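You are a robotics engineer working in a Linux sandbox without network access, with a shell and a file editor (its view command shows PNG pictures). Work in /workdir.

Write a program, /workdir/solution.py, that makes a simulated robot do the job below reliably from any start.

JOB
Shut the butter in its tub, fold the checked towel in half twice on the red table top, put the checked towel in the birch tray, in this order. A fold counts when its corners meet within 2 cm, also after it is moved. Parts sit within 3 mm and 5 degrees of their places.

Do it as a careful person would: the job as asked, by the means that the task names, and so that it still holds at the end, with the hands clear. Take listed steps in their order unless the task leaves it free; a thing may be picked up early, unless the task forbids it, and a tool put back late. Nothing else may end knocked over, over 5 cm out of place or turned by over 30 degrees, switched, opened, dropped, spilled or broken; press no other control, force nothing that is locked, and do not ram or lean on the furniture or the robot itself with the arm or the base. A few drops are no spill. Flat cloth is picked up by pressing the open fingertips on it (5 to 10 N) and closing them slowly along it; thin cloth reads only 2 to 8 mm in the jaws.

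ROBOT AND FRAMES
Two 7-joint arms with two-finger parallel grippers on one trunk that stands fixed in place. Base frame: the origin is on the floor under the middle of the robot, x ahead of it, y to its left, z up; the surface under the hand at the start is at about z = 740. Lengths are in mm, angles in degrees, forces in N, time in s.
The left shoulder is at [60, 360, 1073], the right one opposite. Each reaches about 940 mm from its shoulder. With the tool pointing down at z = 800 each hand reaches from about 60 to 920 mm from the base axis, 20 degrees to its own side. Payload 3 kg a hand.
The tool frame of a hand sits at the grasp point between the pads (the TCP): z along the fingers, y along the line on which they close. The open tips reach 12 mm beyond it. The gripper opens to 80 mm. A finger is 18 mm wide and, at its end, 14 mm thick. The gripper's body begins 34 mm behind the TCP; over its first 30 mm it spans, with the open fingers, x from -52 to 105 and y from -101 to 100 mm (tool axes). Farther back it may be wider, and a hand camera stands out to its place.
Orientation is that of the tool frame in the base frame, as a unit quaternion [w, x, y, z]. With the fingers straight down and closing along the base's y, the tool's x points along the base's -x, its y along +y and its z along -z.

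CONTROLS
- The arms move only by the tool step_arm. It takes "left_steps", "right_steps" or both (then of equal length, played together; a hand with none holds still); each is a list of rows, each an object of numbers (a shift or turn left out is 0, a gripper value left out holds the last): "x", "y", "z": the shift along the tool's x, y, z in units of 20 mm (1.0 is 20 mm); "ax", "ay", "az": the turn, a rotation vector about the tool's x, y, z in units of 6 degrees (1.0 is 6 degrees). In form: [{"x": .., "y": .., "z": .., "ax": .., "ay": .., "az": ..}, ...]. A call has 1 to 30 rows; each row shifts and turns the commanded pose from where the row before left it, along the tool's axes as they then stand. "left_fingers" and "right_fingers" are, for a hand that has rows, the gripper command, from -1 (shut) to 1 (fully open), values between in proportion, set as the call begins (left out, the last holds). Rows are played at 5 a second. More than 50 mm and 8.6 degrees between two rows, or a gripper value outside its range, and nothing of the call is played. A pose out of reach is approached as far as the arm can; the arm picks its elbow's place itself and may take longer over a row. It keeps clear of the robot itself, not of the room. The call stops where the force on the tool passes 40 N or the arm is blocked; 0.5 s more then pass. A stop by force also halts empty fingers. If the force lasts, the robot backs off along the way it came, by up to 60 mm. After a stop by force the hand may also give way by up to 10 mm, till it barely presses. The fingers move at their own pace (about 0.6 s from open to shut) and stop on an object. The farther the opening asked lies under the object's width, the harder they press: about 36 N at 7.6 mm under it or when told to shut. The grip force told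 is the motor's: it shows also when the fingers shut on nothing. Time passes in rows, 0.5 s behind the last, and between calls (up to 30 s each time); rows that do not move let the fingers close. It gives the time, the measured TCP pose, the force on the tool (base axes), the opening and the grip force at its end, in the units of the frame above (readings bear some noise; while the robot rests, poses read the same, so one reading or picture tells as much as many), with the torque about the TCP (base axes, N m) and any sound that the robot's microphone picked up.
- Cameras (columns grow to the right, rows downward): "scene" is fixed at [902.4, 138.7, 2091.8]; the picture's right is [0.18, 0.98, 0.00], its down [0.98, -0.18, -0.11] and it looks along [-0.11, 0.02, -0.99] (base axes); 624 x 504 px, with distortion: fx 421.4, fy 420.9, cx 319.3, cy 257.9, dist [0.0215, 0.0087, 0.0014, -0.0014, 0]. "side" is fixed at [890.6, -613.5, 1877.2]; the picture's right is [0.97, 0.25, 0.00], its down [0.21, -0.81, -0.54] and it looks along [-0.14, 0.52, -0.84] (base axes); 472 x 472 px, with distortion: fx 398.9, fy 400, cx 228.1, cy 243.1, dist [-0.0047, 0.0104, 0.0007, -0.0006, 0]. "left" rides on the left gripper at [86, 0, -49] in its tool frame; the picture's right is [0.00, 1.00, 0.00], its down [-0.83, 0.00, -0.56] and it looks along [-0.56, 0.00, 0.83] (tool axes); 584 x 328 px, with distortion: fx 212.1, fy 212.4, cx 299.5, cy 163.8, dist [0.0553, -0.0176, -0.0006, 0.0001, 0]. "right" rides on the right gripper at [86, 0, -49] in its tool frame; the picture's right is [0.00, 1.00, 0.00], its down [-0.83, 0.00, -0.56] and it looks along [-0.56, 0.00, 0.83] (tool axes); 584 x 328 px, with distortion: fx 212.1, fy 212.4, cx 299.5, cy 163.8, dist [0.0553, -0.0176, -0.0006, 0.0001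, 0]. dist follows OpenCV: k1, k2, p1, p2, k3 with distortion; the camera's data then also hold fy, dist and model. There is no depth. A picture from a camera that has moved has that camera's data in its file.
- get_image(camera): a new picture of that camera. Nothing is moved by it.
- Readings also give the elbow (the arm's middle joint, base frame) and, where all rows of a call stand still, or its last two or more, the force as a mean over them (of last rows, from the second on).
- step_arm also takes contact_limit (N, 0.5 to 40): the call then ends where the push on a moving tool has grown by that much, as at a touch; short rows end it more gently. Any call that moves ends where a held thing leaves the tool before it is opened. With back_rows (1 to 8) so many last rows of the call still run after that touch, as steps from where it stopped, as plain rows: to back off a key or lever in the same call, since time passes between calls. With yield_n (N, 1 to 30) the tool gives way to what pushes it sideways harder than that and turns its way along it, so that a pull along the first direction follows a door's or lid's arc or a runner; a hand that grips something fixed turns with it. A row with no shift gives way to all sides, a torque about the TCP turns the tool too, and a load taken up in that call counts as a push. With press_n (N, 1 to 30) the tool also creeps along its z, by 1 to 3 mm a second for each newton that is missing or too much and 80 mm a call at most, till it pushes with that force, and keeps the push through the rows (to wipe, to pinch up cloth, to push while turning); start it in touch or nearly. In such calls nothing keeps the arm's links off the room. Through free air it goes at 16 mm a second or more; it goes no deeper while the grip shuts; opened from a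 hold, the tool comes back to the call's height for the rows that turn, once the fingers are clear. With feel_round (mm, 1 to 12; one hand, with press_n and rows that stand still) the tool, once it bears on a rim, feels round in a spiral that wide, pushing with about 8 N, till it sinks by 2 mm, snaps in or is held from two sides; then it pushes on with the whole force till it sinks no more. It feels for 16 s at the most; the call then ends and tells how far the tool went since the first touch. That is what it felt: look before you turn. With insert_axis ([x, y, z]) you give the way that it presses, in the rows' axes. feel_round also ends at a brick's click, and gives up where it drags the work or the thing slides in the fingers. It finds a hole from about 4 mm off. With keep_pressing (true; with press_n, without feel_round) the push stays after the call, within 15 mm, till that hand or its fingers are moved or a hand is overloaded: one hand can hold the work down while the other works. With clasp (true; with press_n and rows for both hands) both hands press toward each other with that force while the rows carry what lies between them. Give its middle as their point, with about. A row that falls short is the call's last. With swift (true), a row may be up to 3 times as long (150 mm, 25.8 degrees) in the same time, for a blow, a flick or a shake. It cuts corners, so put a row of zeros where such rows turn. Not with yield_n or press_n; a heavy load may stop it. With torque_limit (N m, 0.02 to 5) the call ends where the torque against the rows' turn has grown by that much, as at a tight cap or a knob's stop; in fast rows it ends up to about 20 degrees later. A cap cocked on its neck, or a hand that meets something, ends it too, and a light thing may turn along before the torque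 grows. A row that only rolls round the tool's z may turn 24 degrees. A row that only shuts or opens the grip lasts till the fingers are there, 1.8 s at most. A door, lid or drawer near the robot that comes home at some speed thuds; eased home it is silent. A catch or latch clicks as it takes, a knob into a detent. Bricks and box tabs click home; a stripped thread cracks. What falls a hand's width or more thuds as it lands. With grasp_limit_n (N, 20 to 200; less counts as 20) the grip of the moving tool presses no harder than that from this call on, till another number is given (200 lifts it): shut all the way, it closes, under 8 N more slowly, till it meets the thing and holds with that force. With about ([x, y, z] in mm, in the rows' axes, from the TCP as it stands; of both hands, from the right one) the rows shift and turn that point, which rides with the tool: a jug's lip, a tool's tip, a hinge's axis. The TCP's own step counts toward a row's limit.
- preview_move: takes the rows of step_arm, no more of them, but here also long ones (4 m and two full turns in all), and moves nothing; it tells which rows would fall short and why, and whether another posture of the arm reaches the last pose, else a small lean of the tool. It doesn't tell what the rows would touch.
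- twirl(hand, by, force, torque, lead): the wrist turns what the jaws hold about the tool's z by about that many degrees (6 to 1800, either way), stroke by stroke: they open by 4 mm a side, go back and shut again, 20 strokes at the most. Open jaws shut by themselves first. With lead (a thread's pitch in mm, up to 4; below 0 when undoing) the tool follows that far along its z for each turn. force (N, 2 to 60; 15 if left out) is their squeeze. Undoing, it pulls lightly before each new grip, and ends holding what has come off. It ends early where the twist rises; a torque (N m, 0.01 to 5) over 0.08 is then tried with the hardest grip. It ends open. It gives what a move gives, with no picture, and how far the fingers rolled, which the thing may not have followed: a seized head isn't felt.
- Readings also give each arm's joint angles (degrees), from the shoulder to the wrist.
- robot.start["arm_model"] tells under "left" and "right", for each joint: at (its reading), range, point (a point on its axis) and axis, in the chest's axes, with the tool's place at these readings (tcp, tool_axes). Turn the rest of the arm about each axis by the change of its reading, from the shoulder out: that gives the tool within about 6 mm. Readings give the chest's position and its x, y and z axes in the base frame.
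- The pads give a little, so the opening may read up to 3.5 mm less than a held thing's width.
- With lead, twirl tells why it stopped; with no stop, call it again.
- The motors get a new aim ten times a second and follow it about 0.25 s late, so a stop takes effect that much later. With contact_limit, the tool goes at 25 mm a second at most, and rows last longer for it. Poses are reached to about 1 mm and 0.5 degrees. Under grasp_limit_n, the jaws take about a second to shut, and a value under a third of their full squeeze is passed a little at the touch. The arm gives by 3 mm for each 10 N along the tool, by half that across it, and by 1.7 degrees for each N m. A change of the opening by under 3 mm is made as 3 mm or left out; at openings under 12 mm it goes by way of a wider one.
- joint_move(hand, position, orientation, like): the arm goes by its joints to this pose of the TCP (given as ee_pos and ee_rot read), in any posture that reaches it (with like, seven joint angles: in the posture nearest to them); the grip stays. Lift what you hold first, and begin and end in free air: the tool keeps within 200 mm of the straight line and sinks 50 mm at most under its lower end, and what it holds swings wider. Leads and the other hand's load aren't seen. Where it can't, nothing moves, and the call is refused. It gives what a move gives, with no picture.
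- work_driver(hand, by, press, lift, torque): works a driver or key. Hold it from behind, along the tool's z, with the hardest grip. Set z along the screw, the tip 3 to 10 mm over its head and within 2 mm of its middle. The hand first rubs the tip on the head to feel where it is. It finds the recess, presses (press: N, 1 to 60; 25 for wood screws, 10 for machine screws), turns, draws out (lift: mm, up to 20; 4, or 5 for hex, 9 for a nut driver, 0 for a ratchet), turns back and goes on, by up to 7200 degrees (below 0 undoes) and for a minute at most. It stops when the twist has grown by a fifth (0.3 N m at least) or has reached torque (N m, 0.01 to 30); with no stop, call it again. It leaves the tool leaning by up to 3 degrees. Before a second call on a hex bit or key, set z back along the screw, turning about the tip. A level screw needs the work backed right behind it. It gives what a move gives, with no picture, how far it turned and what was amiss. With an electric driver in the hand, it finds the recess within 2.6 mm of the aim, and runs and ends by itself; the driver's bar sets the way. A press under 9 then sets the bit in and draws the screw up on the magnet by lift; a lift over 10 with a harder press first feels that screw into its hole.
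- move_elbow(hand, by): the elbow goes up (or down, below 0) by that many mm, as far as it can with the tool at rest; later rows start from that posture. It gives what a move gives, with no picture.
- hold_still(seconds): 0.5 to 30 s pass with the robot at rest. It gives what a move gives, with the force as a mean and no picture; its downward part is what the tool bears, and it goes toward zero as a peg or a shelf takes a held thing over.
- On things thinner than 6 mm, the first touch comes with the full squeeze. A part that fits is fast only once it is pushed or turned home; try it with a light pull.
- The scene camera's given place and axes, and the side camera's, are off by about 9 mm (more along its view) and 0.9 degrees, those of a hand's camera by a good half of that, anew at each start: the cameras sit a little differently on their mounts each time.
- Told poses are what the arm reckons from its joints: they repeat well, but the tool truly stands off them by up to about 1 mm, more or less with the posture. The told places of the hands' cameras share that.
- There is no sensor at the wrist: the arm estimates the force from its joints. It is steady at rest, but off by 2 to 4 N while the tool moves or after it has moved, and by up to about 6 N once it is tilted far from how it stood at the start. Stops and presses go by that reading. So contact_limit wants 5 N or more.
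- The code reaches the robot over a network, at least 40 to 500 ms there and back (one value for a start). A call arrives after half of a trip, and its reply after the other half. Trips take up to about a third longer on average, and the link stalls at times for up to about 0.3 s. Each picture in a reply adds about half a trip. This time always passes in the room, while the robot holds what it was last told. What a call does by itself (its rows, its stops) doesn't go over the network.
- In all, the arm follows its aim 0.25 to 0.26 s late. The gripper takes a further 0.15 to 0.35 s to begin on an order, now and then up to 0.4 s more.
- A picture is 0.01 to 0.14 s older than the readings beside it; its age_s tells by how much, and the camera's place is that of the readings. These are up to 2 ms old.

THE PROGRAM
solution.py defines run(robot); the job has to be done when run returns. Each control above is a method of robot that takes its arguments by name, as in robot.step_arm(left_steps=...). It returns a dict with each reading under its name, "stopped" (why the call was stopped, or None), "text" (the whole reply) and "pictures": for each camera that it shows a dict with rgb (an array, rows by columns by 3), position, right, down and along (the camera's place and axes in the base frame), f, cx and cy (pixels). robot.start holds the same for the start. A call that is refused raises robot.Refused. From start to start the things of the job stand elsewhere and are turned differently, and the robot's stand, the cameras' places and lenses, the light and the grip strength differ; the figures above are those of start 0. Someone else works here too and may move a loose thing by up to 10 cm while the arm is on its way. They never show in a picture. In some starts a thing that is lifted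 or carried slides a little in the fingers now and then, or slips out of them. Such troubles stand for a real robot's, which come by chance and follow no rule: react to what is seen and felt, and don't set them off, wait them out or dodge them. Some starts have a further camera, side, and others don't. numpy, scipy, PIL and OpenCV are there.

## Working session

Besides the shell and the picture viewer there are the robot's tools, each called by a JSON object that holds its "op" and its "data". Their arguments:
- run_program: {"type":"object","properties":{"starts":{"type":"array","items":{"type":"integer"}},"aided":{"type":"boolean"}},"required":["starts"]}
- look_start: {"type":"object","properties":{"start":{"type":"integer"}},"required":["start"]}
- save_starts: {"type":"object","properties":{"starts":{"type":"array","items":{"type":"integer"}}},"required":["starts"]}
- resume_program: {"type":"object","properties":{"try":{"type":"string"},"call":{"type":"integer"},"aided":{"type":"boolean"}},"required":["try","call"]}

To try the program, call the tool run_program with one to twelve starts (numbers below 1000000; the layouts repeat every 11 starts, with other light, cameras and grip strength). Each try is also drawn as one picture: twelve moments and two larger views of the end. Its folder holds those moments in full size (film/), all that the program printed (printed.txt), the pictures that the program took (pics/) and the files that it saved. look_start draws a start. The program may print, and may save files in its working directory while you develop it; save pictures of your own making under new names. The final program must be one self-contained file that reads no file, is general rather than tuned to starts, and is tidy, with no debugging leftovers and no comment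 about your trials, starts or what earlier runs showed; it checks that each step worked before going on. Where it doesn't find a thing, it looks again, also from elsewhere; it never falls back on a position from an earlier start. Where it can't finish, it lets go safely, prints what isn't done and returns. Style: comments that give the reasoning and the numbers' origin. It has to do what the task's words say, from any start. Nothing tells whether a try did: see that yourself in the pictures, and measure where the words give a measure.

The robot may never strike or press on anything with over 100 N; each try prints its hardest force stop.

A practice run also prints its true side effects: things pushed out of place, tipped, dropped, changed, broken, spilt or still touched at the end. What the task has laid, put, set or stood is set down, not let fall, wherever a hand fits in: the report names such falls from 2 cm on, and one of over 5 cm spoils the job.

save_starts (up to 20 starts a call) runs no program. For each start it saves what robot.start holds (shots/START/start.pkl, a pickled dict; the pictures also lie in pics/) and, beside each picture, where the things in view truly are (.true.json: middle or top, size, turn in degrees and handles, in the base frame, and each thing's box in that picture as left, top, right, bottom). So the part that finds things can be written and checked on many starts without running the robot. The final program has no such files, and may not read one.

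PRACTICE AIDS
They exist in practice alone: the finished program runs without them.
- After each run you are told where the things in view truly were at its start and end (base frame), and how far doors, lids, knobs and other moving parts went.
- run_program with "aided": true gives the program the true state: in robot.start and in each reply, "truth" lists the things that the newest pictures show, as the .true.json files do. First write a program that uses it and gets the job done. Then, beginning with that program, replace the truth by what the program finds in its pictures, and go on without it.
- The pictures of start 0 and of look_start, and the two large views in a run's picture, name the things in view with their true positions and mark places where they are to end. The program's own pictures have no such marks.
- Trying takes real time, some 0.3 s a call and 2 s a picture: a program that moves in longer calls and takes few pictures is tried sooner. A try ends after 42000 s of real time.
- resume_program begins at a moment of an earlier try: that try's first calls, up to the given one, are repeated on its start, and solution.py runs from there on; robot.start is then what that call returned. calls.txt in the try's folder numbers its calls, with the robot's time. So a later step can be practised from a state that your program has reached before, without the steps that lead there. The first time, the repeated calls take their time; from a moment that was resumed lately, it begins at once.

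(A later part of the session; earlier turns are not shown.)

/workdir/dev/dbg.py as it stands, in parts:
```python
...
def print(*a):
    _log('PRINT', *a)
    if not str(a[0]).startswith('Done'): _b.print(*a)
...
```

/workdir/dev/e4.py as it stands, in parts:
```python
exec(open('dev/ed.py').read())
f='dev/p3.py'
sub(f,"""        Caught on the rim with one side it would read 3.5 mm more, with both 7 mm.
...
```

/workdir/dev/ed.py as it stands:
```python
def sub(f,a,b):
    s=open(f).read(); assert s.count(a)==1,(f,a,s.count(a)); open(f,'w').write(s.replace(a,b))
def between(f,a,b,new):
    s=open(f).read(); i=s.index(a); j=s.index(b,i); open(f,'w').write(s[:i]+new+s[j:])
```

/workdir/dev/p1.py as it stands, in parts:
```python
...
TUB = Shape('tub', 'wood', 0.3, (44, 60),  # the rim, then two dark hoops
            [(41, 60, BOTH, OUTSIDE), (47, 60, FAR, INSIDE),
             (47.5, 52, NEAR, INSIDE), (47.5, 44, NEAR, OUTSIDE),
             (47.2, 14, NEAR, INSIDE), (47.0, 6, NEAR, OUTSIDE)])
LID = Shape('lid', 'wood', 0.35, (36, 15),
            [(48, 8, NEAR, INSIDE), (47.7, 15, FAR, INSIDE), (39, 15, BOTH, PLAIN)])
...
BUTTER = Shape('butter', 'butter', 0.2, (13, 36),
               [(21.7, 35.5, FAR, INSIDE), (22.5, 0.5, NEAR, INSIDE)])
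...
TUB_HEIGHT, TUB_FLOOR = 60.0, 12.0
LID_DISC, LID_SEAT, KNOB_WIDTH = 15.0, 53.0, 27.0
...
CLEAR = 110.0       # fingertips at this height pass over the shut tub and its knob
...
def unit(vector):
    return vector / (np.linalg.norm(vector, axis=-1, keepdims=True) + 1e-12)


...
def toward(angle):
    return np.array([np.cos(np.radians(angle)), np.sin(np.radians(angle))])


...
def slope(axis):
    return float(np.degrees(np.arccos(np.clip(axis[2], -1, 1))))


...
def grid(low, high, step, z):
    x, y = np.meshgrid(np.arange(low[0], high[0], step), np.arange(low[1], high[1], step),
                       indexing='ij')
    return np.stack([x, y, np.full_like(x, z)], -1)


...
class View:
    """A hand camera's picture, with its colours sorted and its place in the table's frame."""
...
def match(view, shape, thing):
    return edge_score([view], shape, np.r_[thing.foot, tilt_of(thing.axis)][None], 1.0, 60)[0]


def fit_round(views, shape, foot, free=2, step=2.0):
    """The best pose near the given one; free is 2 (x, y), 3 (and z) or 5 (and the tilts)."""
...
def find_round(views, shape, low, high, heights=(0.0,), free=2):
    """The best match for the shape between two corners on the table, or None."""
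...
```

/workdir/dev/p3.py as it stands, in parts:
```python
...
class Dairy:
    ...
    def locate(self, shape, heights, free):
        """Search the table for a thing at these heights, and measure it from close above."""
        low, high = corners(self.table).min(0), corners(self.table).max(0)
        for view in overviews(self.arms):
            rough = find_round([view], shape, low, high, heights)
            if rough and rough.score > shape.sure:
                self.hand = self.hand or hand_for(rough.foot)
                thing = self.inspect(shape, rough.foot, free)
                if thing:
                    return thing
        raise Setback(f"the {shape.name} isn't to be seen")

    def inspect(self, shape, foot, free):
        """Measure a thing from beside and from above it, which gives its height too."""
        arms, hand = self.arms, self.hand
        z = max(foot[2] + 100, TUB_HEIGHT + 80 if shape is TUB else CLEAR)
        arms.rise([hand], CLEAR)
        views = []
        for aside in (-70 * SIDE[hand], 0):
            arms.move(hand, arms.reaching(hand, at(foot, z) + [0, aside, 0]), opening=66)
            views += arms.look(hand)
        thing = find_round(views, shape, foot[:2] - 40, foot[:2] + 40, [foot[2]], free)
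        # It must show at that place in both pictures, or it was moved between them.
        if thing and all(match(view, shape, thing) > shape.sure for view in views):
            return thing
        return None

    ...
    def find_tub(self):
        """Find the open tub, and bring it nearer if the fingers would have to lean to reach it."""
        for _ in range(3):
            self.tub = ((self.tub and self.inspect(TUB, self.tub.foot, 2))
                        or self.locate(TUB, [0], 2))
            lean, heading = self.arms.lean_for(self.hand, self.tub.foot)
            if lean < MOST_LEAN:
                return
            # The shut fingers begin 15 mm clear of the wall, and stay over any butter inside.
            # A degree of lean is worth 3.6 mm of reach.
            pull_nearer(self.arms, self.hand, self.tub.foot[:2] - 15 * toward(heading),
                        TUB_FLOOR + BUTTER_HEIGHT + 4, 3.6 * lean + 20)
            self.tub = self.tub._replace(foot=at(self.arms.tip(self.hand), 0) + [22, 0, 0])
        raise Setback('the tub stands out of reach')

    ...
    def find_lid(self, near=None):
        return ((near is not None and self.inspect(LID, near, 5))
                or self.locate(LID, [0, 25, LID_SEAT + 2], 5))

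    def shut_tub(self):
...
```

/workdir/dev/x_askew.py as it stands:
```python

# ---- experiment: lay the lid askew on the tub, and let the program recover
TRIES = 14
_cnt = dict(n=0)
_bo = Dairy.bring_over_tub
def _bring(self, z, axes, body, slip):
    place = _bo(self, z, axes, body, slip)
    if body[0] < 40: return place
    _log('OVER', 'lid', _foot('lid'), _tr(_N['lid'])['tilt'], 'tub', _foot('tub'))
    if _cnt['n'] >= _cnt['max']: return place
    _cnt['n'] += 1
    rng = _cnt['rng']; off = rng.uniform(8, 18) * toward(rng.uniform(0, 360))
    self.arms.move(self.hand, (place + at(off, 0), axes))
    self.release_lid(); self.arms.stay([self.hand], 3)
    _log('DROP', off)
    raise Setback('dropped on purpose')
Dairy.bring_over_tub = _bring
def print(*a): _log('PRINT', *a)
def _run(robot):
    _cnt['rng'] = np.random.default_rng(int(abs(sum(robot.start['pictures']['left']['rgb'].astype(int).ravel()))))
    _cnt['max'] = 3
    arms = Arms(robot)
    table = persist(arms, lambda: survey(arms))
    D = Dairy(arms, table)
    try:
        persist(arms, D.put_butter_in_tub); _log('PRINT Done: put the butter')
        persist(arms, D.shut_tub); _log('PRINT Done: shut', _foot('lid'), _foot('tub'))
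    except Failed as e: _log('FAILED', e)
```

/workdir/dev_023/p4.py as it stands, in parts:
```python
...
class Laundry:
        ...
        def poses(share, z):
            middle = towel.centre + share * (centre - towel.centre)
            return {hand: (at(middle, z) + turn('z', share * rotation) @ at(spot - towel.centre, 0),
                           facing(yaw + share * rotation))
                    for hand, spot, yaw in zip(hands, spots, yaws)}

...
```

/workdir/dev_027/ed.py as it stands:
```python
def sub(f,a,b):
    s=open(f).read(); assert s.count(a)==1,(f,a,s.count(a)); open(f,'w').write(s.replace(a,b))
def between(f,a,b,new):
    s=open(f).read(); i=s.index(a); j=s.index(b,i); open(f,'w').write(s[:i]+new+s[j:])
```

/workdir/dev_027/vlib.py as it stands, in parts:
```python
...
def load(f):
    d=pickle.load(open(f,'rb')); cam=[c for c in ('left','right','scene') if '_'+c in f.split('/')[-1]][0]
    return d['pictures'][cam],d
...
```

{"op": "run_program", "data": {"starts": [0,4,8,10,2,6,107,16], "aided": true}}

```text
start 0: the program ran to its end; ended at 280 s after 206 calls; force stops 0; side effects: none; picture: runs/043_start0/film.png
truly, at the start (base frame, mm): butter tub middle [840.0, 356.0, 770.0], turned -112.0 degrees; fluted butter pat middle [579.0, 287.0, 766.0], turned -77.0 degrees; butter tub lid middle [704.0, 378.0, 759.0], turned -96.0 degrees; checked towel middle [780.0, -5.0, 742.0], its own corners [[631.0, -233.0, 741.0], [929.0, -232.0, 741.0], [933.0, 224.0, 741.0], [625.0, 224.0, 741.0]], 98% lying open; red table top top [820.0, -55.0, 740.0], turned -90.0 degrees; birch tray top [799.0, -399.0, 745.0], turned -93.0 degrees; birch tray middle [799.0, -399.0, 754.0], turned -93.0 degrees
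truly, at the end (base frame, mm): butter tub middle [840.0, 360.0, 770.0], turned -112.0 degrees; fluted butter pat middle [837.0, 359.0, 770.0], turned -77.0 degrees; butter tub lid middle [840.0, 360.0, 811.0], turned -91.0 degrees; checked towel middle [780.0, -5.0, 742.0], its own corners [[631.0, -233.0, 741.0], [929.0, -232.0, 741.0], [933.0, 224.0, 741.0], [625.0, 224.0, 741.0]], 98% lying open; red table top top [820.0, -55.0, 740.0], turned -90.0 degrees; birch tray top [799.0, -399.0, 745.0], turned -93.0 degrees; birch tray middle [799.0, -399.0, 754.0], turned -93.0 degrees; round butter board middle [579.0, 287.0, 744.0], turned -77.0 degrees

start 4: the program ran to its end; ended at 258 s after 203 calls; force stops 0; side effects: none; picture: runs/043_start4/film.png
truly, at the start (base frame, mm): butter tub middle [853.0, 336.0, 770.0], turned -69.0 degrees; fluted butter pat middle [583.0, 374.0, 766.0], turned -94.0 degrees; butter tub lid middle [711.0, 365.0, 759.0], turned -83.0 degrees; checked towel middle [780.0, -5.0, 742.0], its own corners [[631.0, -233.0, 741.0], [929.0, -232.0, 741.0], [933.0, 224.0, 741.0], [625.0, 224.0, 741.0]], 98% lying open; red table top top [820.0, -55.0, 740.0], turned -90.0 degrees; birch tray top [728.0, -390.0, 745.0], turned -76.0 degrees; round butter board middle [583.0, 374.0, 744.0], turned -94.0 degrees; birch tray middle [728.0, -390.0, 754.0], turned -76.0 degrees
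truly, at the end (base frame, mm): butter tub middle [853.0, 341.0, 770.0], turned -69.0 degrees; fluted butter pat middle [853.0, 341.0, 770.0], turned -94.0 degrees; butter tub lid middle [853.0, 341.0, 811.0], turned -89.0 degrees; checked towel middle [780.0, -5.0, 742.0], its own corners [[631.0, -233.0, 741.0], [929.0, -232.0, 741.0], [933.0, 224.0, 741.0], [625.0, 224.0, 741.0]], 98% lying open; red table top top [820.0, -55.0, 740.0], turned -90.0 degrees; birch tray top [728.0, -390.0, 745.0], turned -76.0 degrees; birch tray middle [728.0, -390.0, 754.0], turned -76.0 degrees; round butter board middle [583.0, 374.0, 744.0], turned -94.0 degrees

start 8: the program ran to its end; ended at 597 s after 483 calls; force stops 0; side effects: none; picture: runs/043_start8/film.png
truly, at the start (base frame, mm): butter tub middle [862.0, 368.0, 770.0], turned -68.0 degrees; fluted butter pat middle [590.0, 306.0, 766.0], turned -119.0 degrees; butter tub lid middle [729.0, 362.0, 759.0], turned -79.0 degrees; checked towel middle [780.0, -5.0, 742.0], its own corners [[631.0, -233.0, 741.0], [929.0, -232.0, 741.0], [933.0, 224.0, 741.0], [625.0, 224.0, 741.0]], 98% lying open; red table top top [820.0, -55.0, 740.0], turned -90.0 degrees; birch tray top [692.0, -371.0, 745.0], turned -87.0 degrees; round butter board middle [590.0, 306.0, 744.0], turned -119.0 degrees; birch tray middle [692.0, -371.0, 754.0], turned -87.0 degrees
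truly, at the end (base frame, mm): butter tub middle [860.0, 370.0, 770.0], turned -67.0 degrees; fluted butter pat middle [860.0, 370.0, 770.0], turned -118.0 degrees; butter tub lid middle [857.0, 362.0, 816.0], turned -76.0 degrees; checked towel middle [780.0, -5.0, 742.0], its own corners [[631.0, -233.0, 741.0], [929.0, -232.0, 741.0], [933.0, 224.0, 741.0], [625.0, 224.0, 741.0]], 98% lying open; red table top top [820.0, -55.0, 740.0], turned -90.0 degrees; birch tray top [692.0, -371.0, 745.0], turned -87.0 degrees; birch tray middle [692.0, -371.0, 754.0], turned -87.0 degrees; round butter board middle [590.0, 306.0, 744.0], turned -119.0 degrees

start 10: the program ran to its end; ended at 311 s after 275 calls; force stops 0; side effects: none; picture: runs/043_start10/film.png
truly, at the start (base frame, mm): butter tub middle [851.0, 370.0, 770.0], turned -109.0 degrees; fluted butter pat middle [590.0, 354.0, 766.0], turned -101.0 degrees; butter tub lid middle [724.0, 372.0, 759.0], turned -87.0 degrees; checked towel middle [780.0, -5.0, 742.0], its own corners [[631.0, -233.0, 741.0], [929.0, -232.0, 741.0], [933.0, 224.0, 741.0], [625.0, 224.0, 741.0]], 98% lying open; red table top top [820.0, -55.0, 740.0], turned -90.0 degrees; birch tray top [769.0, -416.0, 745.0], turned -88.0 degrees; round butter board middle [590.0, 354.0, 744.0], turned -101.0 degrees; birch tray middle [769.0, -416.0, 754.0], turned -88.0 degrees
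truly, at the end (base frame, mm): butter tub middle [797.0, 339.0, 770.0], turned -119.0 degrees; fluted butter pat middle [795.0, 338.0, 770.0], turned -105.0 degrees; butter tub lid middle [797.0, 339.0, 811.0], turned -91.0 degrees; checked towel middle [780.0, -5.0, 742.0], its own corners [[631.0, -233.0, 741.0], [929.0, -232.0, 741.0], [933.0, 224.0, 741.0], [625.0, 224.0, 741.0]], 98% lying open; red table top top [820.0, -55.0, 740.0], turned -90.0 degrees; birch tray top [769.0, -416.0, 745.0], turned -88.0 degrees; round butter board middle [590.0, 354.0, 744.0], turned -101.0 degrees; birch tray middle [769.0, -416.0, 754.0], turned -88.0 degrees

start 2: the program ran to its end; ended at 248 s after 194 calls; force stops 0; side effects: none; picture: runs/043_start2/film.png
truly, at the start (base frame, mm): butter tub middle [848.0, 311.0, 770.0], turned -70.0 degrees; fluted butter pat middle [583.0, 322.0, 766.0], turned -89.0 degrees; butter tub lid middle [713.0, 372.0, 759.0], turned -81.0 degrees; checked towel middle [780.0, -5.0, 742.0], its own corners [[631.0, -233.0, 741.0], [929.0, -232.0, 741.0], [933.0, 224.0, 741.0], [625.0, 224.0, 741.0]], 98% lying open; red table top top [820.0, -55.0, 740.0], turned -90.0 degrees; birch tray top [711.0, -382.0, 745.0], turned -92.0 degrees; round butter board middle [583.0, 322.0, 744.0], turned -89.0 degrees; birch tray middle [711.0, -382.0, 754.0], turned -92.0 degrees
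truly, at the end (base frame, mm): butter tub middle [852.0, 312.0, 770.0], turned -72.0 degrees; fluted butter pat middle [850.0, 312.0, 770.0], turned -91.0 degrees; butter tub lid middle [852.0, 312.0, 812.0], turned -82.0 degrees; checked towel middle [780.0, -5.0, 742.0], its own corners [[631.0, -233.0, 741.0], [929.0, -232.0, 741.0], [933.0, 224.0, 741.0], [625.0, 224.0, 741.0]], 98% lying open; red table top top [820.0, -55.0, 740.0], turned -90.0 degrees; birch tray top [711.0, -382.0, 745.0], turned -92.0 degrees; round butter board middle [583.0, 322.0, 744.0], turned -89.0 degrees; birch tray middle [711.0, -382.0, 754.0], turned -92.0 degrees

start 6: the program ran to its end; ended at 209 s after 159 calls; force stops 0; side effects: none; picture: runs/043_start6/film.png
truly, at the start (base frame, mm): butter tub middle [865.0, 340.0, 770.0], turned -80.0 degrees; fluted butter pat middle [592.0, 327.0, 766.0], turned -82.0 degrees; butter tub lid middle [707.0, 294.0, 759.0], turned -96.0 degrees; checked towel middle [780.0, -5.0, 742.0], its own corners [[631.0, -233.0, 741.0], [929.0, -232.0, 741.0], [933.0, 224.0, 741.0], [625.0, 224.0, 741.0]], 98% lying open; red table top top [820.0, -55.0, 740.0], turned -90.0 degrees; birch tray top [736.0, -360.0, 745.0], turned -92.0 degrees; round butter board middle [592.0, 327.0, 744.0], turned -82.0 degrees
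truly, at the end (base frame, mm): butter tub middle [873.0, 403.0, 770.0], turned -77.0 degrees; fluted butter pat middle [870.0, 402.0, 770.0], turned -82.0 degrees; butter tub lid middle [873.0, 403.0, 812.0], turned -96.0 degrees; checked towel middle [780.0, -5.0, 742.0], its own corners [[631.0, -233.0, 741.0], [929.0, -232.0, 741.0], [933.0, 224.0, 741.0], [625.0, 224.0, 741.0]], 98% lying open; red table top top [820.0, -55.0, 740.0], turned -90.0 degrees; birch tray top [736.0, -360.0, 745.0], turned -92.0 degrees; birch tray middle [736.0, -360.0, 754.0], turned -92.0 degrees; round butter board middle [592.0, 327.0, 744.0], turned -82.0 degrees

start 107: the program ran to its end; ended at 607 s after 440 calls; force stops 0; side effects: none; picture: runs/043_start107/film.png
truly, at the start (base frame, mm): butter tub middle [862.0, 368.0, 770.0], turned -68.0 degrees; fluted butter pat middle [590.0, 306.0, 766.0], turned -119.0 degrees; butter tub lid middle [729.0, 362.0, 759.0], turned -79.0 degrees; checked towel middle [780.0, -5.0, 742.0], its own corners [[631.0, -233.0, 741.0], [929.0, -232.0, 741.0], [933.0, 224.0, 741.0], [625.0, 224.0, 741.0]], 98% lying open; red table top top [820.0, -55.0, 740.0], turned -90.0 degrees; birch tray top [692.0, -371.0, 745.0], turned -87.0 degrees; round butter board middle [590.0, 306.0, 744.0], turned -119.0 degrees; birch tray middle [692.0, -371.0, 754.0], turned -87.0 degrees
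truly, at the end (base frame, mm): butter tub middle [867.0, 391.0, 770.0], turned -72.0 degrees; fluted butter pat middle [866.0, 390.0, 770.0], turned -122.0 degrees; butter tub lid middle [867.0, 391.0, 811.0], turned -86.0 degrees; checked towel middle [780.0, -5.0, 742.0], its own corners [[631.0, -233.0, 741.0], [929.0, -232.0, 741.0], [933.0, 224.0, 741.0], [625.0, 224.0, 741.0]], 98% lying open; red table top top [820.0, -55.0, 740.0], turned -90.0 degrees; birch tray top [692.0, -371.0, 745.0], turned -87.0 degrees; birch tray middle [692.0, -371.0, 754.0], turned -87.0 degrees; round butter board middle [590.0, 306.0, 744.0], turned -119.0 degrees

start 16: the program ran to its end; ended at 525 s after 409 calls; force stops 0; side effects: none; picture: runs/043_start16/film.png
truly, at the start (base frame, mm): butter tub middle [843.0, 362.0, 770.0], turned -118.0 degrees; fluted butter pat middle [591.0, 373.0, 766.0], turned -88.0 degrees; butter tub lid middle [710.0, 330.0, 759.0], turned -90.0 degrees; checked towel middle [780.0, -5.0, 742.0], its own corners [[631.0, -233.0, 741.0], [929.0, -232.0, 741.0], [933.0, 224.0, 741.0], [625.0, 224.0, 741.0]], 98% lying open; red table top top [820.0, -55.0, 740.0], turned -90.0 degrees; birch tray top [699.0, -407.0, 745.0], turned -93.0 degrees; round butter board middle [591.0, 373.0, 744.0], turned -88.0 degrees; birch tray middle [699.0, -407.0, 754.0], turned -93.0 degrees
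truly, at the end (base frame, mm): butter tub middle [843.0, 358.0, 770.0], turned -119.0 degrees; fluted butter pat middle [841.0, 358.0, 770.0], turned -102.0 degrees; butter tub lid middle [843.0, 358.0, 812.0], turned -90.0 degrees; checked towel middle [780.0, -5.0, 742.0], its own corners [[631.0, -233.0, 741.0], [929.0, -232.0, 741.0], [933.0, 224.0, 741.0], [625.0, 224.0, 741.0]], 98% lying open; red table top top [820.0, -55.0, 740.0], turned -90.0 degrees; birch tray top [699.0, -407.0, 745.0], turned -93.0 degrees; round butter board middle [587.0, 374.0, 744.0], turned -88.0 degrees; birch tray middle [699.0, -407.0, 754.0], turned -93.0 degrees
```

```bash
cd /workdir; cp dev/final_a.py solution.py; for s in 0 4 8 10 2 6 107 16; do echo "== $s"; grep -E "PRINT|FAILED|DROP|close_on" runs/043_start$s/log.txt | sed -E 's/^\[([0-9]+) [0-9]+s\] (PRINT )?(Setback: )?/\1 /' | grep -v "on purpose" | cut -c1-70 | tr '\n' ';'; echo; done; echo; grep -vE "JOINT|GO " runs/043_start8/log.txt | sed -n '14,60p' | cut -c1-150
```

```text
== 0
60 close_on_butter 43.4 1.3;75 Done: put the butter;96 DROP [3.1 9.6];125 DROP [ 4.7 15.1];154 DROP [-11.7  10. ];206 Done: shut [329.5 357.9  51.2] [329.5 357.9  -0.8];
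== 4
60 close_on_butter 43.6 1.4;76 Done: put the butter;97 DROP [11.  11.5];126 DROP [ 10.5 -10.1];156 DROP [-7.2 11.1];203 Done: shut [344.1 339.5  51.8] [344.1 339.5  -0.2];
== 8
65 close_on_butter 42.8 2.4;81 Done: put the butter;93 the lid isn't between the fingers.;113 the lid slipped out of the fingers.;134 the lid slipped out of the fingers.;164 DROP [2.5 8.2];199 DROP [ -8.4 -12.3];232 the lid isn't to be seen.;265 the lid isn't to be seen.;298 the lid isn't to be seen.;326 the lid isn't to be seen.;354 the lid isn't to be seen.;382 the lid isn't to be seen.;415 the lid isn't to be seen.;448 the lid isn't to be seen.;476 the lid isn't to be seen.;483 FAILED it went wrong 14 times;
== 10
60 close_on_butter 43.4 1.4;65 the tub has been moved out of sight or reach.;132 close_on_butter 43.3 1.2;147 Done: put the butter;168 DROP [-14.9   4.2];206 DROP [8.5 6.5];236 DROP [  9.2 -14.4];275 Done: shut [288.9 336.   52.1] [288.9 336.    0.1];
== 2
60 close_on_butter 43.4 1.2;75 Done: put the butter;97 DROP [-11.8   1.1];126 DROP [ -0.1 -11.9];155 DROP [-12.1  -9.5];194 Done: shut [342.7 308.4  52.6] [342.7 308.4  -0.4];
== 6
65 close_on_butter 42.6 1.5;81 Done: put the butter;103 DROP [  3.2 -10.7];120 the left arm can't follow.;159 Done: shut [363.2 399.7  52.5] [363.2 399.7  -0.5];
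== 107
60 close_on_butter 43.3 0.9;75 Done: put the butter;88 the lid slipped out of the fingers.;107 the lid isn't between the fingers.;135 DROP [ -2.5 -14.7];167 the lid slipped out of the fingers.;216 DROP [-12.4  -5.6];244 the lid isn't to be seen.;272 the lid isn't to be seen.;300 the lid isn't to be seen.;328 the lid isn't to be seen.;356 the lid isn't to be seen.;393 DROP [  4.3 -10.1];440 Done: shut [358.7 387.1  51.5] [358.7 387.1  -0.5];
== 16
60 close_on_butter 42.9 1.6;64 the butter slipped out of the fingers.;98 close_on_butter 43.7 1.7;113 Done: put the butter;134 DROP [10.3 -4.1];163 DROP [ 2.4 13.2];197 DROP [-15.6   8. ];230 the lid isn't to be seen.;258 the lid isn't to be seen.;286 the lid isn't to be seen.;314 the lid isn't to be seen.;342 the lid isn't to be seen.;370 the lid isn't to be seen.;409 Done: shut [333.9 354.6  52.8] [333.9 354.6  -0.2];

[81 92s] butter_in_tub True
[81 92s] PRINT Done: put the butter
[89 100s] inspect lid [218.7 359.4  -0.3] sc 0.83 tilt 0.4 err [-1.  -0.6  0.2] ttilt 0
[93 106s] in_hand lid None true (array([-35.1, -53. , -21.1]), 0)
[93 106s] PRINT Setback: the lid isn't between the fingers.
[108 121s] inspect lid [182.5 305.5   0. ] sc 0.83 tilt 0.4 err [-1.  -0.6  0.5] ttilt 0
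[111 126s] in_hand lid [  0.1   0.  -21.7] true (array([  0.5,   0.6, -20.9]), 0)
[113 129s] STOP stopped in row 5 (left hand): the held thing left  [('left', [690.7, 307.1, 838.2], [-1.7, -0.1, -2.3])]
[113 129s] PRINT Setback: the lid slipped out of the fingers.
[129 145s] inspect lid [182.3 305.9   0.3] sc 0.83 tilt 0.0 err [-1.1 -1.2  0.8] ttilt 0
[132 150s] in_hand lid [ -0.8   0.2 -20.8] true (array([  0.7,   0.8, -21.5]), 0)
[134 153s] STOP stopped in row 4 (left hand): the held thing left  [('left', [691.2, 308.4, 829.5], [-2.2, 0.7, -1.6])]
[134 153s] PRINT Setback: the lid slipped out of the fingers.
[150 168s] inspect lid [181.4 305.6  -0.3] sc 0.83 tilt 0.4 err [-1.1 -0.5  0.2] ttilt 0
[154 173s] in_hand lid [ -0.5   0.2 -21. ] true (array([  0.6,   0.6, -21.4]), 0)
[159 180s] tub_below tub [350.2 364.8   0. ] sc 0.57 tilt 0.0 err [-1.4 -0.8  0.5] ttilt 0
[160 180s] in_hand lid [ -0.4  -0.4 -20.6] true (array([  1.2,   0.1, -21.3]), 0)
[161 182s] OVER lid [351.6 364.6  73.5] 0 tub [351.6 365.6  -0.5]
[164 186s] DROP [2.5 8.2]
[164 186s] PRINT Setback: dropped on purpose.
[179 200s] inspect lid [352.2 372.5  56.8] sc 0.53 tilt 6.4 err [-0.5  1.9  9.3] ttilt 8
[183 205s] in_hand lid [ -0.8  -7.2 -33. ] true (array([  1. ,  -1.5, -30.1]), 8)
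[184 208s] press 15 [(array([352.9, 372.5,  74.4]), 13.9)]
[185 209s] press_lid False
[192 218s] tub_below tub [350.1 367.    0. ] sc 0.66 tilt 0.0 err [-1.5 -0.6  0.5] ttilt 0
[194 219s] tub_below tub [349.9 367.3   0. ] sc 0.58 tilt 0.0 err [-1.7 -0.3  0.5] ttilt 0
[195 219s] in_hand lid [ -1.4   0.3 -19.2] true (array([  1.7,   0.3, -24. ]), 2)
[196 220s] OVER lid [351.6 367.6  70.5] 3 tub [351.6 367.6  -0.5]
[199 223s] DROP [ -8.4 -12.3]
[199 223s] PRINT Setback: dropped on purpose.
[218 246s] inspect lid None true [347.6 359.6  42.5]
[227 258s] inspect lid None true [347.6 359.6  42.5]
[232 265s] PRINT Setback: the lid isn't to be seen.
[251 290s] inspect lid None true [347.6 359.6  42.5]
[260 301s] inspect lid None true [347.6 359.6  42.5]
[265 309s] PRINT Setback: the lid isn't to be seen.
[284 334s] inspect lid None true [347.6 359.6  42.5]
[293 347s] inspect lid None true [347.6 359.6  42.5]
[298 354s] PRINT Setback: the lid isn't to be seen.
[321 384s] inspect lid None true [347.6 359.6  42.5]
[326 391s] PRINT Setback: the lid isn't to be seen.
[349 422s] inspect lid None true [347.6 359.6  42.5]
[354 429s] PRINT Setback: the lid isn't to be seen.
[377 460s] inspect lid None true [347.6 359.6  42.5]
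[382 467s] PRINT Setback: the lid isn't to be seen.
[401 492s] inspect lid None true [347.6 359.6  42.5]
[410 503s] inspect lid None true [347.6 359.6  42.5]
```

```bash
cd /workdir; grep -n "^def \|^class \|^[A-Z_]* = " dev/p1.py | sed -n 1,100p | cut -c1-110 | grep -n -i "round\|match\|LID\|shape\|TUB\|outline"; sed -n '/^def outline_of/,/^def find_tray/p' dev/p1.py | head -5; sed -n '/^Shape = /,/^Round/p' dev/p1.py | head -30
```

```text
12:40:TUB = Shape('tub', 'wood', 0.3, (44, 60),  # the rim, then two dark hoops
13:44:LID = Shape('lid', 'wood', 0.35, (36, 15),
14:46:HELD_LID = LID._replace(sure=0.3, face=None, circles=LID.circles[:1])  # the knob hides the far half
15:47:BUTTER = Shape('butter', 'butter', 0.2, (13, 36),
16:55:CLEAR = 110.0       # fingertips at this height pass over the shut tub and its knob
18:57:MOST_LEAN = 8.0     # fingers that lean more don't fit into the tub beside the butter
19:58:LID_OPENING = 52.0  # the fingers clear the knob by 12 mm, and still stand on the lid
49:310:def _agree_on_outline(views, points):
50:329:def _match_checks(views, points):
52:371:def edge_score(views, shape, poses, blur, count):
53:398:def match(view, shape, thing):
54:402:def fit_round(views, shape, foot, free=2, step=2.0):
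55:419:def find_round(views, shape, low, high, heights=(0.0,), free=2):
56:444:def border(views, rect, height, colour, grounds, reach):
57:474:def fit_rect(views, guess, size, height, colour, grounds, reach=15):
Shape = namedtuple('Shape', 'name colour sure face circles')
TUB = Shape('tub', 'wood', 0.3, (44, 60),  # the rim, then two dark hoops
            [(41, 60, BOTH, OUTSIDE), (47, 60, FAR, INSIDE),
             (47.5, 52, NEAR, INSIDE), (47.5, 44, NEAR, OUTSIDE),
             (47.2, 14, NEAR, INSIDE), (47.0, 6, NEAR, OUTSIDE)])
LID = Shape('lid', 'wood', 0.35, (36, 15),
            [(48, 8, NEAR, INSIDE), (47.7, 15, FAR, INSIDE), (39, 15, BOTH, PLAIN)])
HELD_LID = LID._replace(sure=0.3, face=None, circles=LID.circles[:1])  # the knob hides the far half
BUTTER = Shape('butter', 'butter', 0.2, (13, 36),
               [(21.7, 35.5, FAR, INSIDE), (22.5, 0.5, NEAR, INSIDE)])
BUTTER_WIDTH, BUTTER_HEIGHT = 45.0, 36.0
TUB_HEIGHT, TUB_FLOOR = 60.0, 12.0
LID_DISC, LID_SEAT, KNOB_WIDTH = 15.0, 53.0, 27.0
TRAY_SIZE, TRAY_RIM, TRAY_FLOOR, TRAY_WALL = np.array([305.0, 235.0]), 28.0, 5.0, 6.5

# How the work is done.
CLEAR = 110.0       # fingertips at this height pass over the shut tub and its knob
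LOOKOUT = 280.0     # from this height a hand's camera takes in half of the table
MOST_LEAN = 8.0     # fingers that lean more don't fit into the tub beside the butter
LID_OPENING = 52.0  # the fingers clear the knob by 12 mm, and still stand on the lid
OVERHANG = 30.0     # enough towel for a finger's pad; a longer strip would hang straight down
GRIP_X = -8.0       # where the fingertips shut on that strip, clear of the table's edge
FLAT_LEAN = 75.0    # as nearly level as the fingers get there without the arm meeting the trunk
SLANT = 30.0        # the packet hangs from its corner about this far off its long sides
TRIES = 6

Load = namedtuple('Load', 'name is_held put_back')
Round = namedtuple('Round', 'foot axis score')
```

```bash
cd /workdir; sed -n 366,442p dev/p1.py; ls runs/043_start8/v2[0-3]*; python3 - <<'EOF'
import pickle, numpy as np
from PIL import Image
import glob
ims=[]
for s,ns in ((8,(216,218)),(107,None),(16,None)):
    L=[l for l in open(f'runs/043_start{s}/log.txt') if 'inspect lid None' in l]
    print(s, len(L), L[:1])
    if not L: continue
    n=int(L[0][1:].split()[0])
    for k in (n-2,n):
        d=pickle.load(open(f'runs/043_start{s}/v{k:03d}_left.pkl','rb')); ims.append(d['picture']['rgb'][:, 150:450])
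W=np.vstack([np.hstack(ims[0::2]), np.hstack(ims[1::2])])
Image.fromarray(W).save('dev/m.png')
EOF
```

```text
    angles = np.linspace(0, 2 * np.pi, count, endpoint=False)
    spokes = np.c_[np.cos(angles), np.sin(angles), np.zeros(count)]
    return turns[:, None, :, 2], np.einsum('nab,kb->nka', turns, spokes)


def edge_score(views, shape, poses, blur, count):
    """How well the shape's circles lie on edges: up to 1, for rows of (x, y, z, two tilts)."""
    axis, spokes = rings(poses[:, 3:], count)
    # Wood is told from its ground by brightness, butter from its wooden board by colour.
    layer = 'pale' if shape.colour == 'wood' else 'yellow'
    total, seen, due, flaws = np.zeros((4, len(poses)))
    for view in views:
        for radius, height, half, step in shape.circles:
            points = poses[:, None, :3] + axis * height + spokes * radius
            sight = view.place - points
            shown = half * (spokes * sight).sum(-1) >= 0
            pixel = np.linalg.norm(sight, axis=-1, keepdims=True) / view.focal[0]
            span = spokes * (5.0 if step == PLAIN else np.maximum(1.3 * pixel, blur))
            free_in, inner = view.sample(points - span, layer)
            free_out, outer = view.sample(points + span, layer)
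            free = shown & free_in & free_out
            edge = np.tanh(inner - outer) * free
            if step == PLAIN:
                flaws += np.abs(edge).sum(1)
            else:
                total += step * edge.sum(1)
                seen += free.sum(1)
                due += shown.sum(1)
    # A thing may be half hidden, but a short piece of a curve proves nothing.
    return (total - flaws) / np.maximum(seen, np.maximum(0.55 * due, 0.3 * count * len(views)))


def match(view, shape, thing):
    return edge_score([view], shape, np.r_[thing.foot, tilt_of(thing.axis)][None], 1.0, 60)[0]


def fit_round(views, shape, foot, free=2, step=2.0):
    """The best pose near the given one; free is 2 (x, y), 3 (and z) or 5 (and the tilts)."""
    pose = np.r_[foot, 0.0, 0.0]
    # Height and place trade off along the line of sight, so height is varied along that line.
    moves = np.diag([1, 1, 1, 1.5, 1.5])
    moves[2, :3] = 1.5 * unit(views[0].place - foot)
    lattice = np.array(np.meshgrid(*[(0, -1, 1)] * free)).reshape(free, -1).T @ moves[:free]
    while step > 0.2:
        for _ in range(12):
            scores = edge_score(views, shape, pose + step * lattice, step, 60)
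            pose = pose + step * lattice[scores.argmax()]
            if scores.argmax() == 0:
                break
        step /= 2
    return Round(pose[:3], swing(pose[3:])[:, 2], float(scores.max()))


def find_round(views, shape, low, high, heights=(0.0,), free=2):
    """The best match for the shape between two corners on the table, or None."""
    found = []
    for z in heights:
        feet = grid(low, high, 2.0, z)
        if shape.face:
            radius, height = shape.face
            spokes = rings(np.zeros((1, 2)), 8)[1][0]
            votes = sum(merged(views, feet + spoke * radius + UP * height, shape.colour)[0]
                        .astype(int) for spoke in spokes)
            feet = feet[votes >= 4]
        poses = np.pad(feet.reshape(-1, 3), ((0, 0), (0, 2)))
        if not len(poses):
            continue
        scores = np.concatenate([edge_score(views, shape, part, 2.0, 24)
                                 for part in np.array_split(poses, len(poses) // 8000 + 1)])
        for _ in range(2 if shape.face else 6):
            foot = poses[scores.argmax(), :3]
            found.append(fit_round(views, shape, foot, free))
            scores[np.linalg.norm(poses[:, :3] - foot, axis=1) < 15] = -1
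    return max(found, key=lambda thing: thing.score, default=None)


# ---------------------------------------------------------------------------- rectangles
runs/043_start8/v209_left.pkl
runs/043_start8/v210_right.pkl
runs/043_start8/v213_left.pkl
runs/043_start8/v216_left.pkl
runs/043_start8/v218_left.pkl
runs/043_start8/v219_right.pkl
runs/043_start8/v222_left.pkl
runs/043_start8/v225_left.pkl
runs/043_start8/v227_left.pkl
runs/043_start8/v228_right.pkl
runs/043_start8/v231_left.pkl
runs/043_start8/v232_right.pkl
8 14 ['[218 246s] inspect lid None true [347.6 359.6  42.5]\n']
107 8 ['[150 191s] inspect lid None true [352.5 354.2  45.5]\n']
16 7 ['[212 245s] inspect lid None true [327.  359.6  41.8]\n']
```

View /workdir/dev/m.png

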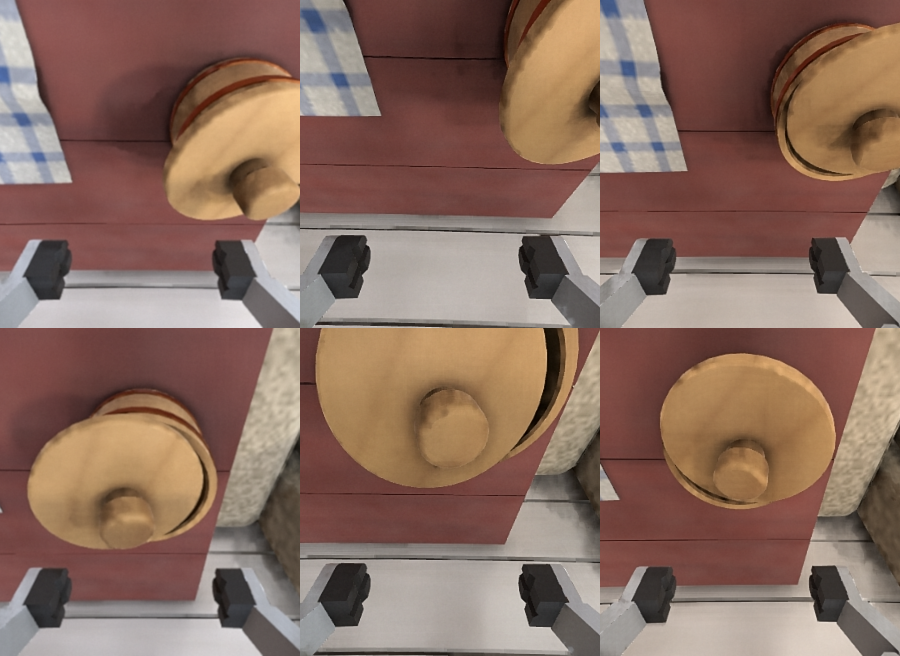

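```bash
cd /workdir; cat > dev/t14.py <<'EOF'
import sys, glob, pickle, time, re
src = ''.join(open(f'dev/p{k}.py').read() for k in (1, 2, 3, 4))
exec(src)
np.set_printoptions(precision=1, suppress=True, linewidth=200)
def load(f):
    d = pickle.load(open(f, 'rb'))
    v = View(d['picture'], d['frame'], d['mount'], d['pose'], d['opening'])
    t = [t for t in d['truth'] if t['name'] == 'butter tub lid' and 'centre' in t]
    if not t: return v, None, None, d
    o, ax = d['frame']; t = t[0]
    return v, (np.array([*t['centre'][:2], t['foot_top_z'][0]]) - o) @ ax, t['tilt'], d
def pairs(pat):
    for lg in sorted(glob.glob(pat)):
        seen = set()
        for l in open(lg):
            if 'inspect lid' in l:
                n = int(l[1:].split()[0]); d = lg[:-7]
                try: a = load(f'{d}v{n-2:03d}_left.pkl'); b = load(f'{d}v{n:03d}_left.pkl')
                except FileNotFoundError: continue
                if b[1] is None: continue
                key = (tuple(b[1].round()), round(b[3]['pose'][0][2] / 20))
                if key in seen: continue
                seen.add(key)
                yield d[5:-1], n, [a[0], b[0]], b[1], b[2], b[3]['pose'][0], 'None' not in l
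if __name__ == '__main__':
    for d, n, views, foot, tilt, tip, ok in pairs('runs/04[3]_*/log.txt'):
        if tilt < 5: continue
        t = time.time()
        r = find_round(views, LID, tip[:2] - 40, tip[:2] + 40, [0, 25, 55], 5)
        print(d, n, 'old', ok, 'z%.0f' % tip[2], 'tt', tilt, '|', r and ('%.0f' % slope(r.axis), r.foot - foot, np.array([match(v, LID, r) * 100 for v in views]).round()), '%.1fs' % (time.time() - t))
EOF
python3 - <<'EOF'
import sys; sys.path.insert(0, 'dev')
from ed import *
sub('dev/p1.py', '''def fit_round(views, shape, foot, free=2, step=2.0):
    """The best pose near the given one; free is 2 (x, y), 3 (and z) or 5 (and the tilts)."""
    pose = np.r_[foot, 0.0, 0.0]
''', '''def fit_round(views, shape, pose, free=2, step=2.0):
    """The best pose near the given one; free is 2 (x, y), 3 (and z) or 5 (and the tilts)."""
''')
sub('dev/p1.py', "unit(views[0].place - foot)", "unit(views[0].place - pose[:3])")
sub('dev/p1.py', '''    found = []
    for z in heights:
        feet = grid(low, high, 2.0, z)
''', '''    found, tilts = [], [np.zeros(2)]
    if free == 5:  # a lid with one edge in the tub slopes by up to 20 degrees
        tilts += [14 * toward(angle) for angle in range(0, 360, 60)]
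    for z, tilt in ((z, tilt) for z in heights for tilt in tilts):
        feet = grid(low, high, 2.0, z)
''')
sub('dev/p1.py', "poses = np.pad(feet.reshape(-1, 3), ((0, 0), (0, 2)))", "poses = np.pad(feet.reshape(-1, 3), ((0, 0), (0, 2))) + np.r_[0, 0, 0, tilt]")
sub('dev/p1.py', '''            foot = poses[scores.argmax(), :3]
            found.append(fit_round(views, shape, foot, free))
            scores[np.linalg.norm(poses[:, :3] - foot, axis=1) < 15] = -1
''', '''            best = poses[scores.argmax()]
            found.append(fit_round(views, shape, best, free))
            scores[np.linalg.norm(poses - best, axis=1) < 15] = -1
''')
EOF
grep -n "fit_round" dev/p[1-4].py; timeout 560 python3 dev/t14.py
```

```text
dev/p1.py:402:def fit_round(views, shape, pose, free=2, step=2.0):
dev/p1.py:438:            found.append(fit_round(views, shape, best, free))
043_start0 111 old True z155 tt 11 | ('10', array([0.5, 4.1, 9.9]), array([60., 69.])) 11.1s
043_start0 140 old True z156 tt 14 | ('12', array([ 1.1,  4.8, 12.7]), array([60., 72.])) 11.8s
043_start0 173 old False z110 tt 14 | ('13', array([-3.6,  3.9, 15.7]), array([57., 55.])) 8.7s
043_start0 182 old True z155 tt 14 | ('14', array([-3.5,  3.9, 16.2]), array([58., 58.])) 9.7s
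043_start10 183 old False z156 tt 12 | ('12', array([-6.4,  0.9, 13.2]), array([47., 57.])) 9.8s
043_start10 192 old True z126 tt 12 | ('14', array([-6.2,  1.1, 13.5]), array([47., 65.])) 9.6s
043_start10 221 old True z155 tt 11 | ('10', array([ 0.3,  2. , 14.1]), array([59., 76.])) 8.8s
043_start10 251 old True z155 tt 15 | ('15', array([ 3. , -3.8, 19.5]), array([71., 78.])) 11.8s
043_start107 150 old False z126 tt 14 | ('14', array([ 0. , -5. , 12.1]), array([47., 77.])) 7.7s
043_start107 163 old True z156 tt 14 | ('14', array([ 0.4, -5. , 11.6]), array([71., 78.])) 11.3s
043_start107 183 old False z111 tt 14 | ('9', array([ 40.3,  26.4, -11.1]), array([26., -6.])) 7.4s
043_start107 192 old False z111 tt 10 | ('12', array([ 45.3, -33.7, -12. ]), array([26.,  0.])) 4.4s
043_start107 201 old True z155 tt 10 | ('11', array([-0.7, -4.4,  8.4]), array([55., 72.])) 10.6s
043_start107 239 old False z156 tt 13 | ('13', array([-5. , -2.3, 14. ]), array([48., 53.])) 10.5s
043_start107 416 old True z155 tt 16 | ('16', array([ 1.7, -5. , 15.8]), array([63., 78.])) 10.9s
043_start16 149 old True z155 tt 11 | ('11', array([ 2.7, -3.5, 12.9]), array([64., 78.])) 10.4s
043_start16 183 old True z155 tt 14 | ('14', array([-1.2,  3.4, 12.3]), array([48., 67.])) 9.4s
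043_start16 212 old False z125 tt 14 | ('14', array([-5.3,  2.2, 15. ]), array([49., 62.])) 9.4s
043_start16 225 old False z155 tt 14 | ('15', array([-5.3,  2.2, 15.7]), array([43., 53.])) 9.3s
043_start2 112 old True z155 tt 11 | ('12', array([-5.9,  1. , 12.9]), array([51., 44.])) 8.7s
043_start2 141 old True z155 tt 11 | ('11', array([-1.5, -4.6, 10.1]), array([57., 67.])) 9.5s
043_start2 170 old True z156 tt 14 | ('14', array([-6.9, -0.9, 12.5]), array([52., 54.])) 9.9s
043_start4 112 old True z156 tt 14 | ('12', array([ 2.7,  5.7, 15.4]), array([58., 67.])) 10.2s
043_start4 141 old True z155 tt 12 | ('11', array([ 1.8, -2.8, 14.9]), array([64., 71.])) 10.3s
043_start4 179 old True z155 tt 12 | ('12', array([-2.2,  5.3, 13.8]), array([46., 50.])) 10.2s
043_start6 136 old False z125 tt 15 | ('15', array([ 1.7, -5. , 15.3]), array([27., 64.])) 7.8s
043_start6 145 old False z110 tt 23 | None 0.1s
043_start8 179 old True z154 tt 8 | ('7', array([-0.5,  1.8,  9.2]), array([47., 58.])) 11.2s
043_start8 218 old False z110 tt 13 | ('12', array([-2.4, -5. , 14.1]), array([48., 62.])) 9.3s
043_start8 227 old False z155 tt 13 | ('13', array([-2.4, -5.2, 14.6]), array([62., 65.])) 10.0s
043_start8 251 old False z110 tt 13 | ('12', array([-2.5, -4.9, 14.2]), array([51., 60.])) 9.8s
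```

```bash
cd /workdir; python3 - <<'EOF'
import sys; sys.path.insert(0, 'dev')
from ed import *
f = 'dev/p3.py'
sub(f, "thing = self.inspect(shape, rough.foot, free)", "thing = self.inspect(shape, rough.foot, heights, free)")
sub(f, "def inspect(self, shape, foot, free):", "def inspect(self, shape, foot, heights, free):")
sub(f, "z = max(foot[2] + 100, TUB_HEIGHT + 80 if shape is TUB else CLEAR)", "z = max(foot[2] + 100, CLEAR if shape is BUTTER else TUB_HEIGHT + 80)")
sub(f, "foot[:2] - 40, foot[:2] + 40, [foot[2]], free)", "foot[:2] - 40, foot[:2] + 40, heights, free)")
sub(f, "self.inspect(TUB, self.tub.foot, 2))", "self.inspect(TUB, self.tub.foot, [0], 2))")
sub(f, '''        return ((near is not None and self.inspect(LID, near, 5))
                or self.locate(LID, [0, 25, LID_SEAT + 2], 5))
''', '''        heights = [0, 25, LID_SEAT + 2]  # on the table, leaning on something, or on the tub
        return ((near is not None and self.inspect(LID, near, heights, 5))
                or self.locate(LID, heights, 5))
''')
EOF
cat > dev/t15.py <<'EOF'
exec(open('dev/t14.py').read().split("if __name__")[0])
k = 0
for d, n, views, foot, tilt, tip, ok in pairs('runs/0[24][37]_*/log.txt'):
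    if tilt >= 5 or d.startswith('023'): continue
    k += 1
    if k % 2 != int(sys.argv[1]): continue
    r = find_round(views, LID, tip[:2] - 40, tip[:2] + 40, [0, 25, 55], 5)
    e = r.foot - foot if r else None
    print(d, n, 'z%.0f' % foot[2], 'tt', tilt, '|', r and ('%.1f' % slope(r.axis), e, '%.2f' % r.score), flush=True)
EOF
(timeout 550 python3 dev/t15.py 0 > /tmp/a0.txt &  timeout 550 python3 dev/t15.py 1 > /tmp/a1.txt; wait); cat /tmp/a0.txt /tmp/a1.txt | sed 's/array//; s/_start/_/; s/[()\[,'"'"']//g; s/\]//' | tr -s ' ' | sort | paste - - | cut -c1-150
```

```text
027_21 115 z-1 tt 0 | 0.2 0.8 0.7 1.4 0.88	027_21 133 z51 tt 0 | 3.0 1.7 1.1 -0.1 0.67
027_21 147 z51 tt 0 | 3.2 1.9 0. -0. 0.67	027_21 180 z51 tt 0 | 2.2 1. 0.7 1. 0.65
027_21 86 z-1 tt 0 | 0.4 1.2 0.4 1.7 0.86	027_21 98 z-1 tt 0 | 0.7 1.1 0.1 2.1 0.86
027_22 137 z-0 tt 0 | 0.3 -1.3 -0.8 -1.2 0.85	027_22 154 z53 tt 0 | 4.5 -0.9 -1.1 -2.7 0.63
027_30 105 z53 tt 0 | 4.3 -1. -1.3 -1.2 0.60	027_30 86 z0 tt 0 | 0.2 -1.4 -0.5 0.3 0.85
027_48 81 z-0 tt 0 | 0.3 1.5 0.1 0.4 0.84	027_48 99 z52 tt 0 | 2.7 1.4 0.5 -0.5 0.76
027_49 110 z52 tt 0 | 4.9 1. -0.3 -1.2 0.62	027_49 80 z-1 tt 0 | 0.5 0.6 -0.6 0.8 0.84
027_49 92 z-1 tt 0 | 0.0 -0.1 -1.6 1.4 0.80	027_50 148 z-0 tt 0 | 0.4 -0.6 0.3 0.5 0.85
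027_50 167 z53 tt 0 | 4.0 -0.4 0.9 -0.9 0.64	027_51 101 z53 tt 0 | 4.5 -0.7 1.3 -2. 0.65
027_51 83 z-0 tt 0 | 0.5 -0.7 0.8 -0.2 0.88	027_52 81 z0 tt 0 | 0.2 -2.3 -0.1 0.1 0.81
027_52 99 z53 tt 0 | 3.8 -1.7 -0.7 -1.3 0.58	027_53 100 z53 tt 0 | 3.4 -2. -0.5 -0.2 0.71
027_53 82 z-0 tt 0 | 0.0 -1.4 -0.8 0.8 0.84	027_56 110 z52 tt 0 | 3.4 -0. -0.8 -0.6 0.70
027_56 92 z-1 tt 0 | 0.6 0.1 -0.5 0.4 0.85	027_57 81 z-1 tt 0 | 1.0 -1.8 1.3 0.3 0.86
027_57 99 z52 tt 0 | 3.4 -2.5 1.1 -0.5 0.70	027_58 110 z-0 tt 0 | 0.5 0.6 0.7 1. 0.83
027_58 128 z53 tt 0 | 3.7 -0.3 0.5 0.2 0.72	027_58 80 z-0 tt 0 | 0.8 0.7 0.4 0.7 0.84
027_58 95 z-0 tt 0 | 0.3 0.2 0.6 1.3 0.83	043_0 201 z51 tt 0 | 3.8 -0.2 1. -2.4 0.67
043_0 83 z-1 tt 0 | 0.5 -0.6 0.1 -0.1 0.87	043_10 155 z0 tt 0 | 1.0 -2.2 -0.8 1.5 0.87
043_10 270 z52 tt 0 | 1.8 -1.4 -0.7 0.4 0.78	043_107 104 z-1 tt 0 | 0.6 -1. -0.4 0.2 0.87
043_107 122 z-1 tt 0 | 0.2 -1.5 -0.4 -0.1 0.88	043_107 435 z51 tt 0 | 3.2 -0.3 -0.1 -1.7 0.56
043_107 83 z-1 tt 0 | 0.6 -1.4 -0.4 0.2 0.87	043_16 121 z-0 tt 0 | 0.3 -0.6 -0.6 -0.4 0.87
043_16 404 z53 tt 0 | 3.8 -1.1 -0.9 -1.5 0.69	043_2 189 z53 tt 0 | 3.8 -1.4 0.1 -0.3 0.71
043_2 83 z-0 tt 0 | 0.5 -2.5 0.3 0.7 0.82	043_4 198 z53 tt 0 | 3.6 -0.6 0.7 -0.8 0.68
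043_4 84 z-0 tt 0 | 0.2 -0.6 1.6 -0.3 0.83	043_6 154 z52 tt 0 | 3.5 0.3 0. -0.6 0.59
043_6 89 z-0 tt 0 | 0.4 0.5 -0.2 0.5 0.82	043_8 108 z-1 tt 0 | 0.5 -1. -0.6 0.5 0.83
043_8 129 z-1 tt 0 | 0.2 -1.1 -1.2 0.8 0.83	043_8 150 z-1 tt 0 | 0.2 -1.2 -0.4 0.2 0.83
043_8 89 z-1 tt 0 | 0.5 -0.9 -0.5 0.2 0.83	
```

```bash
cd /workdir; grep -h "inspect lid \[" runs/02[3-9]_*/log.txt | grep "ttilt 0" | python3 -c "
import sys,re
t=[]
for l in sys.stdin:
    z=float(re.search(r'lid \[(.*?)\]',l).group(1).split()[2])
    if z>40: t.append(float(re.search(r'tilt ([\d.]+) err',l).group(1)))
print(sorted(t))"; cat dev/p[1-4].py dev/dbg.py dev/x_askew.py > solution.py; python3 -m py_compile solution.py
```

```text
[2.3, 2.7, 3.0, 3.0, 3.0, 3.0, 3.2, 3.4, 3.4, 3.4, 3.4, 3.5, 3.5, 3.7, 3.8, 3.8, 3.9, 3.9, 3.9, 4.1, 4.1, 4.3, 4.5, 4.9]
```

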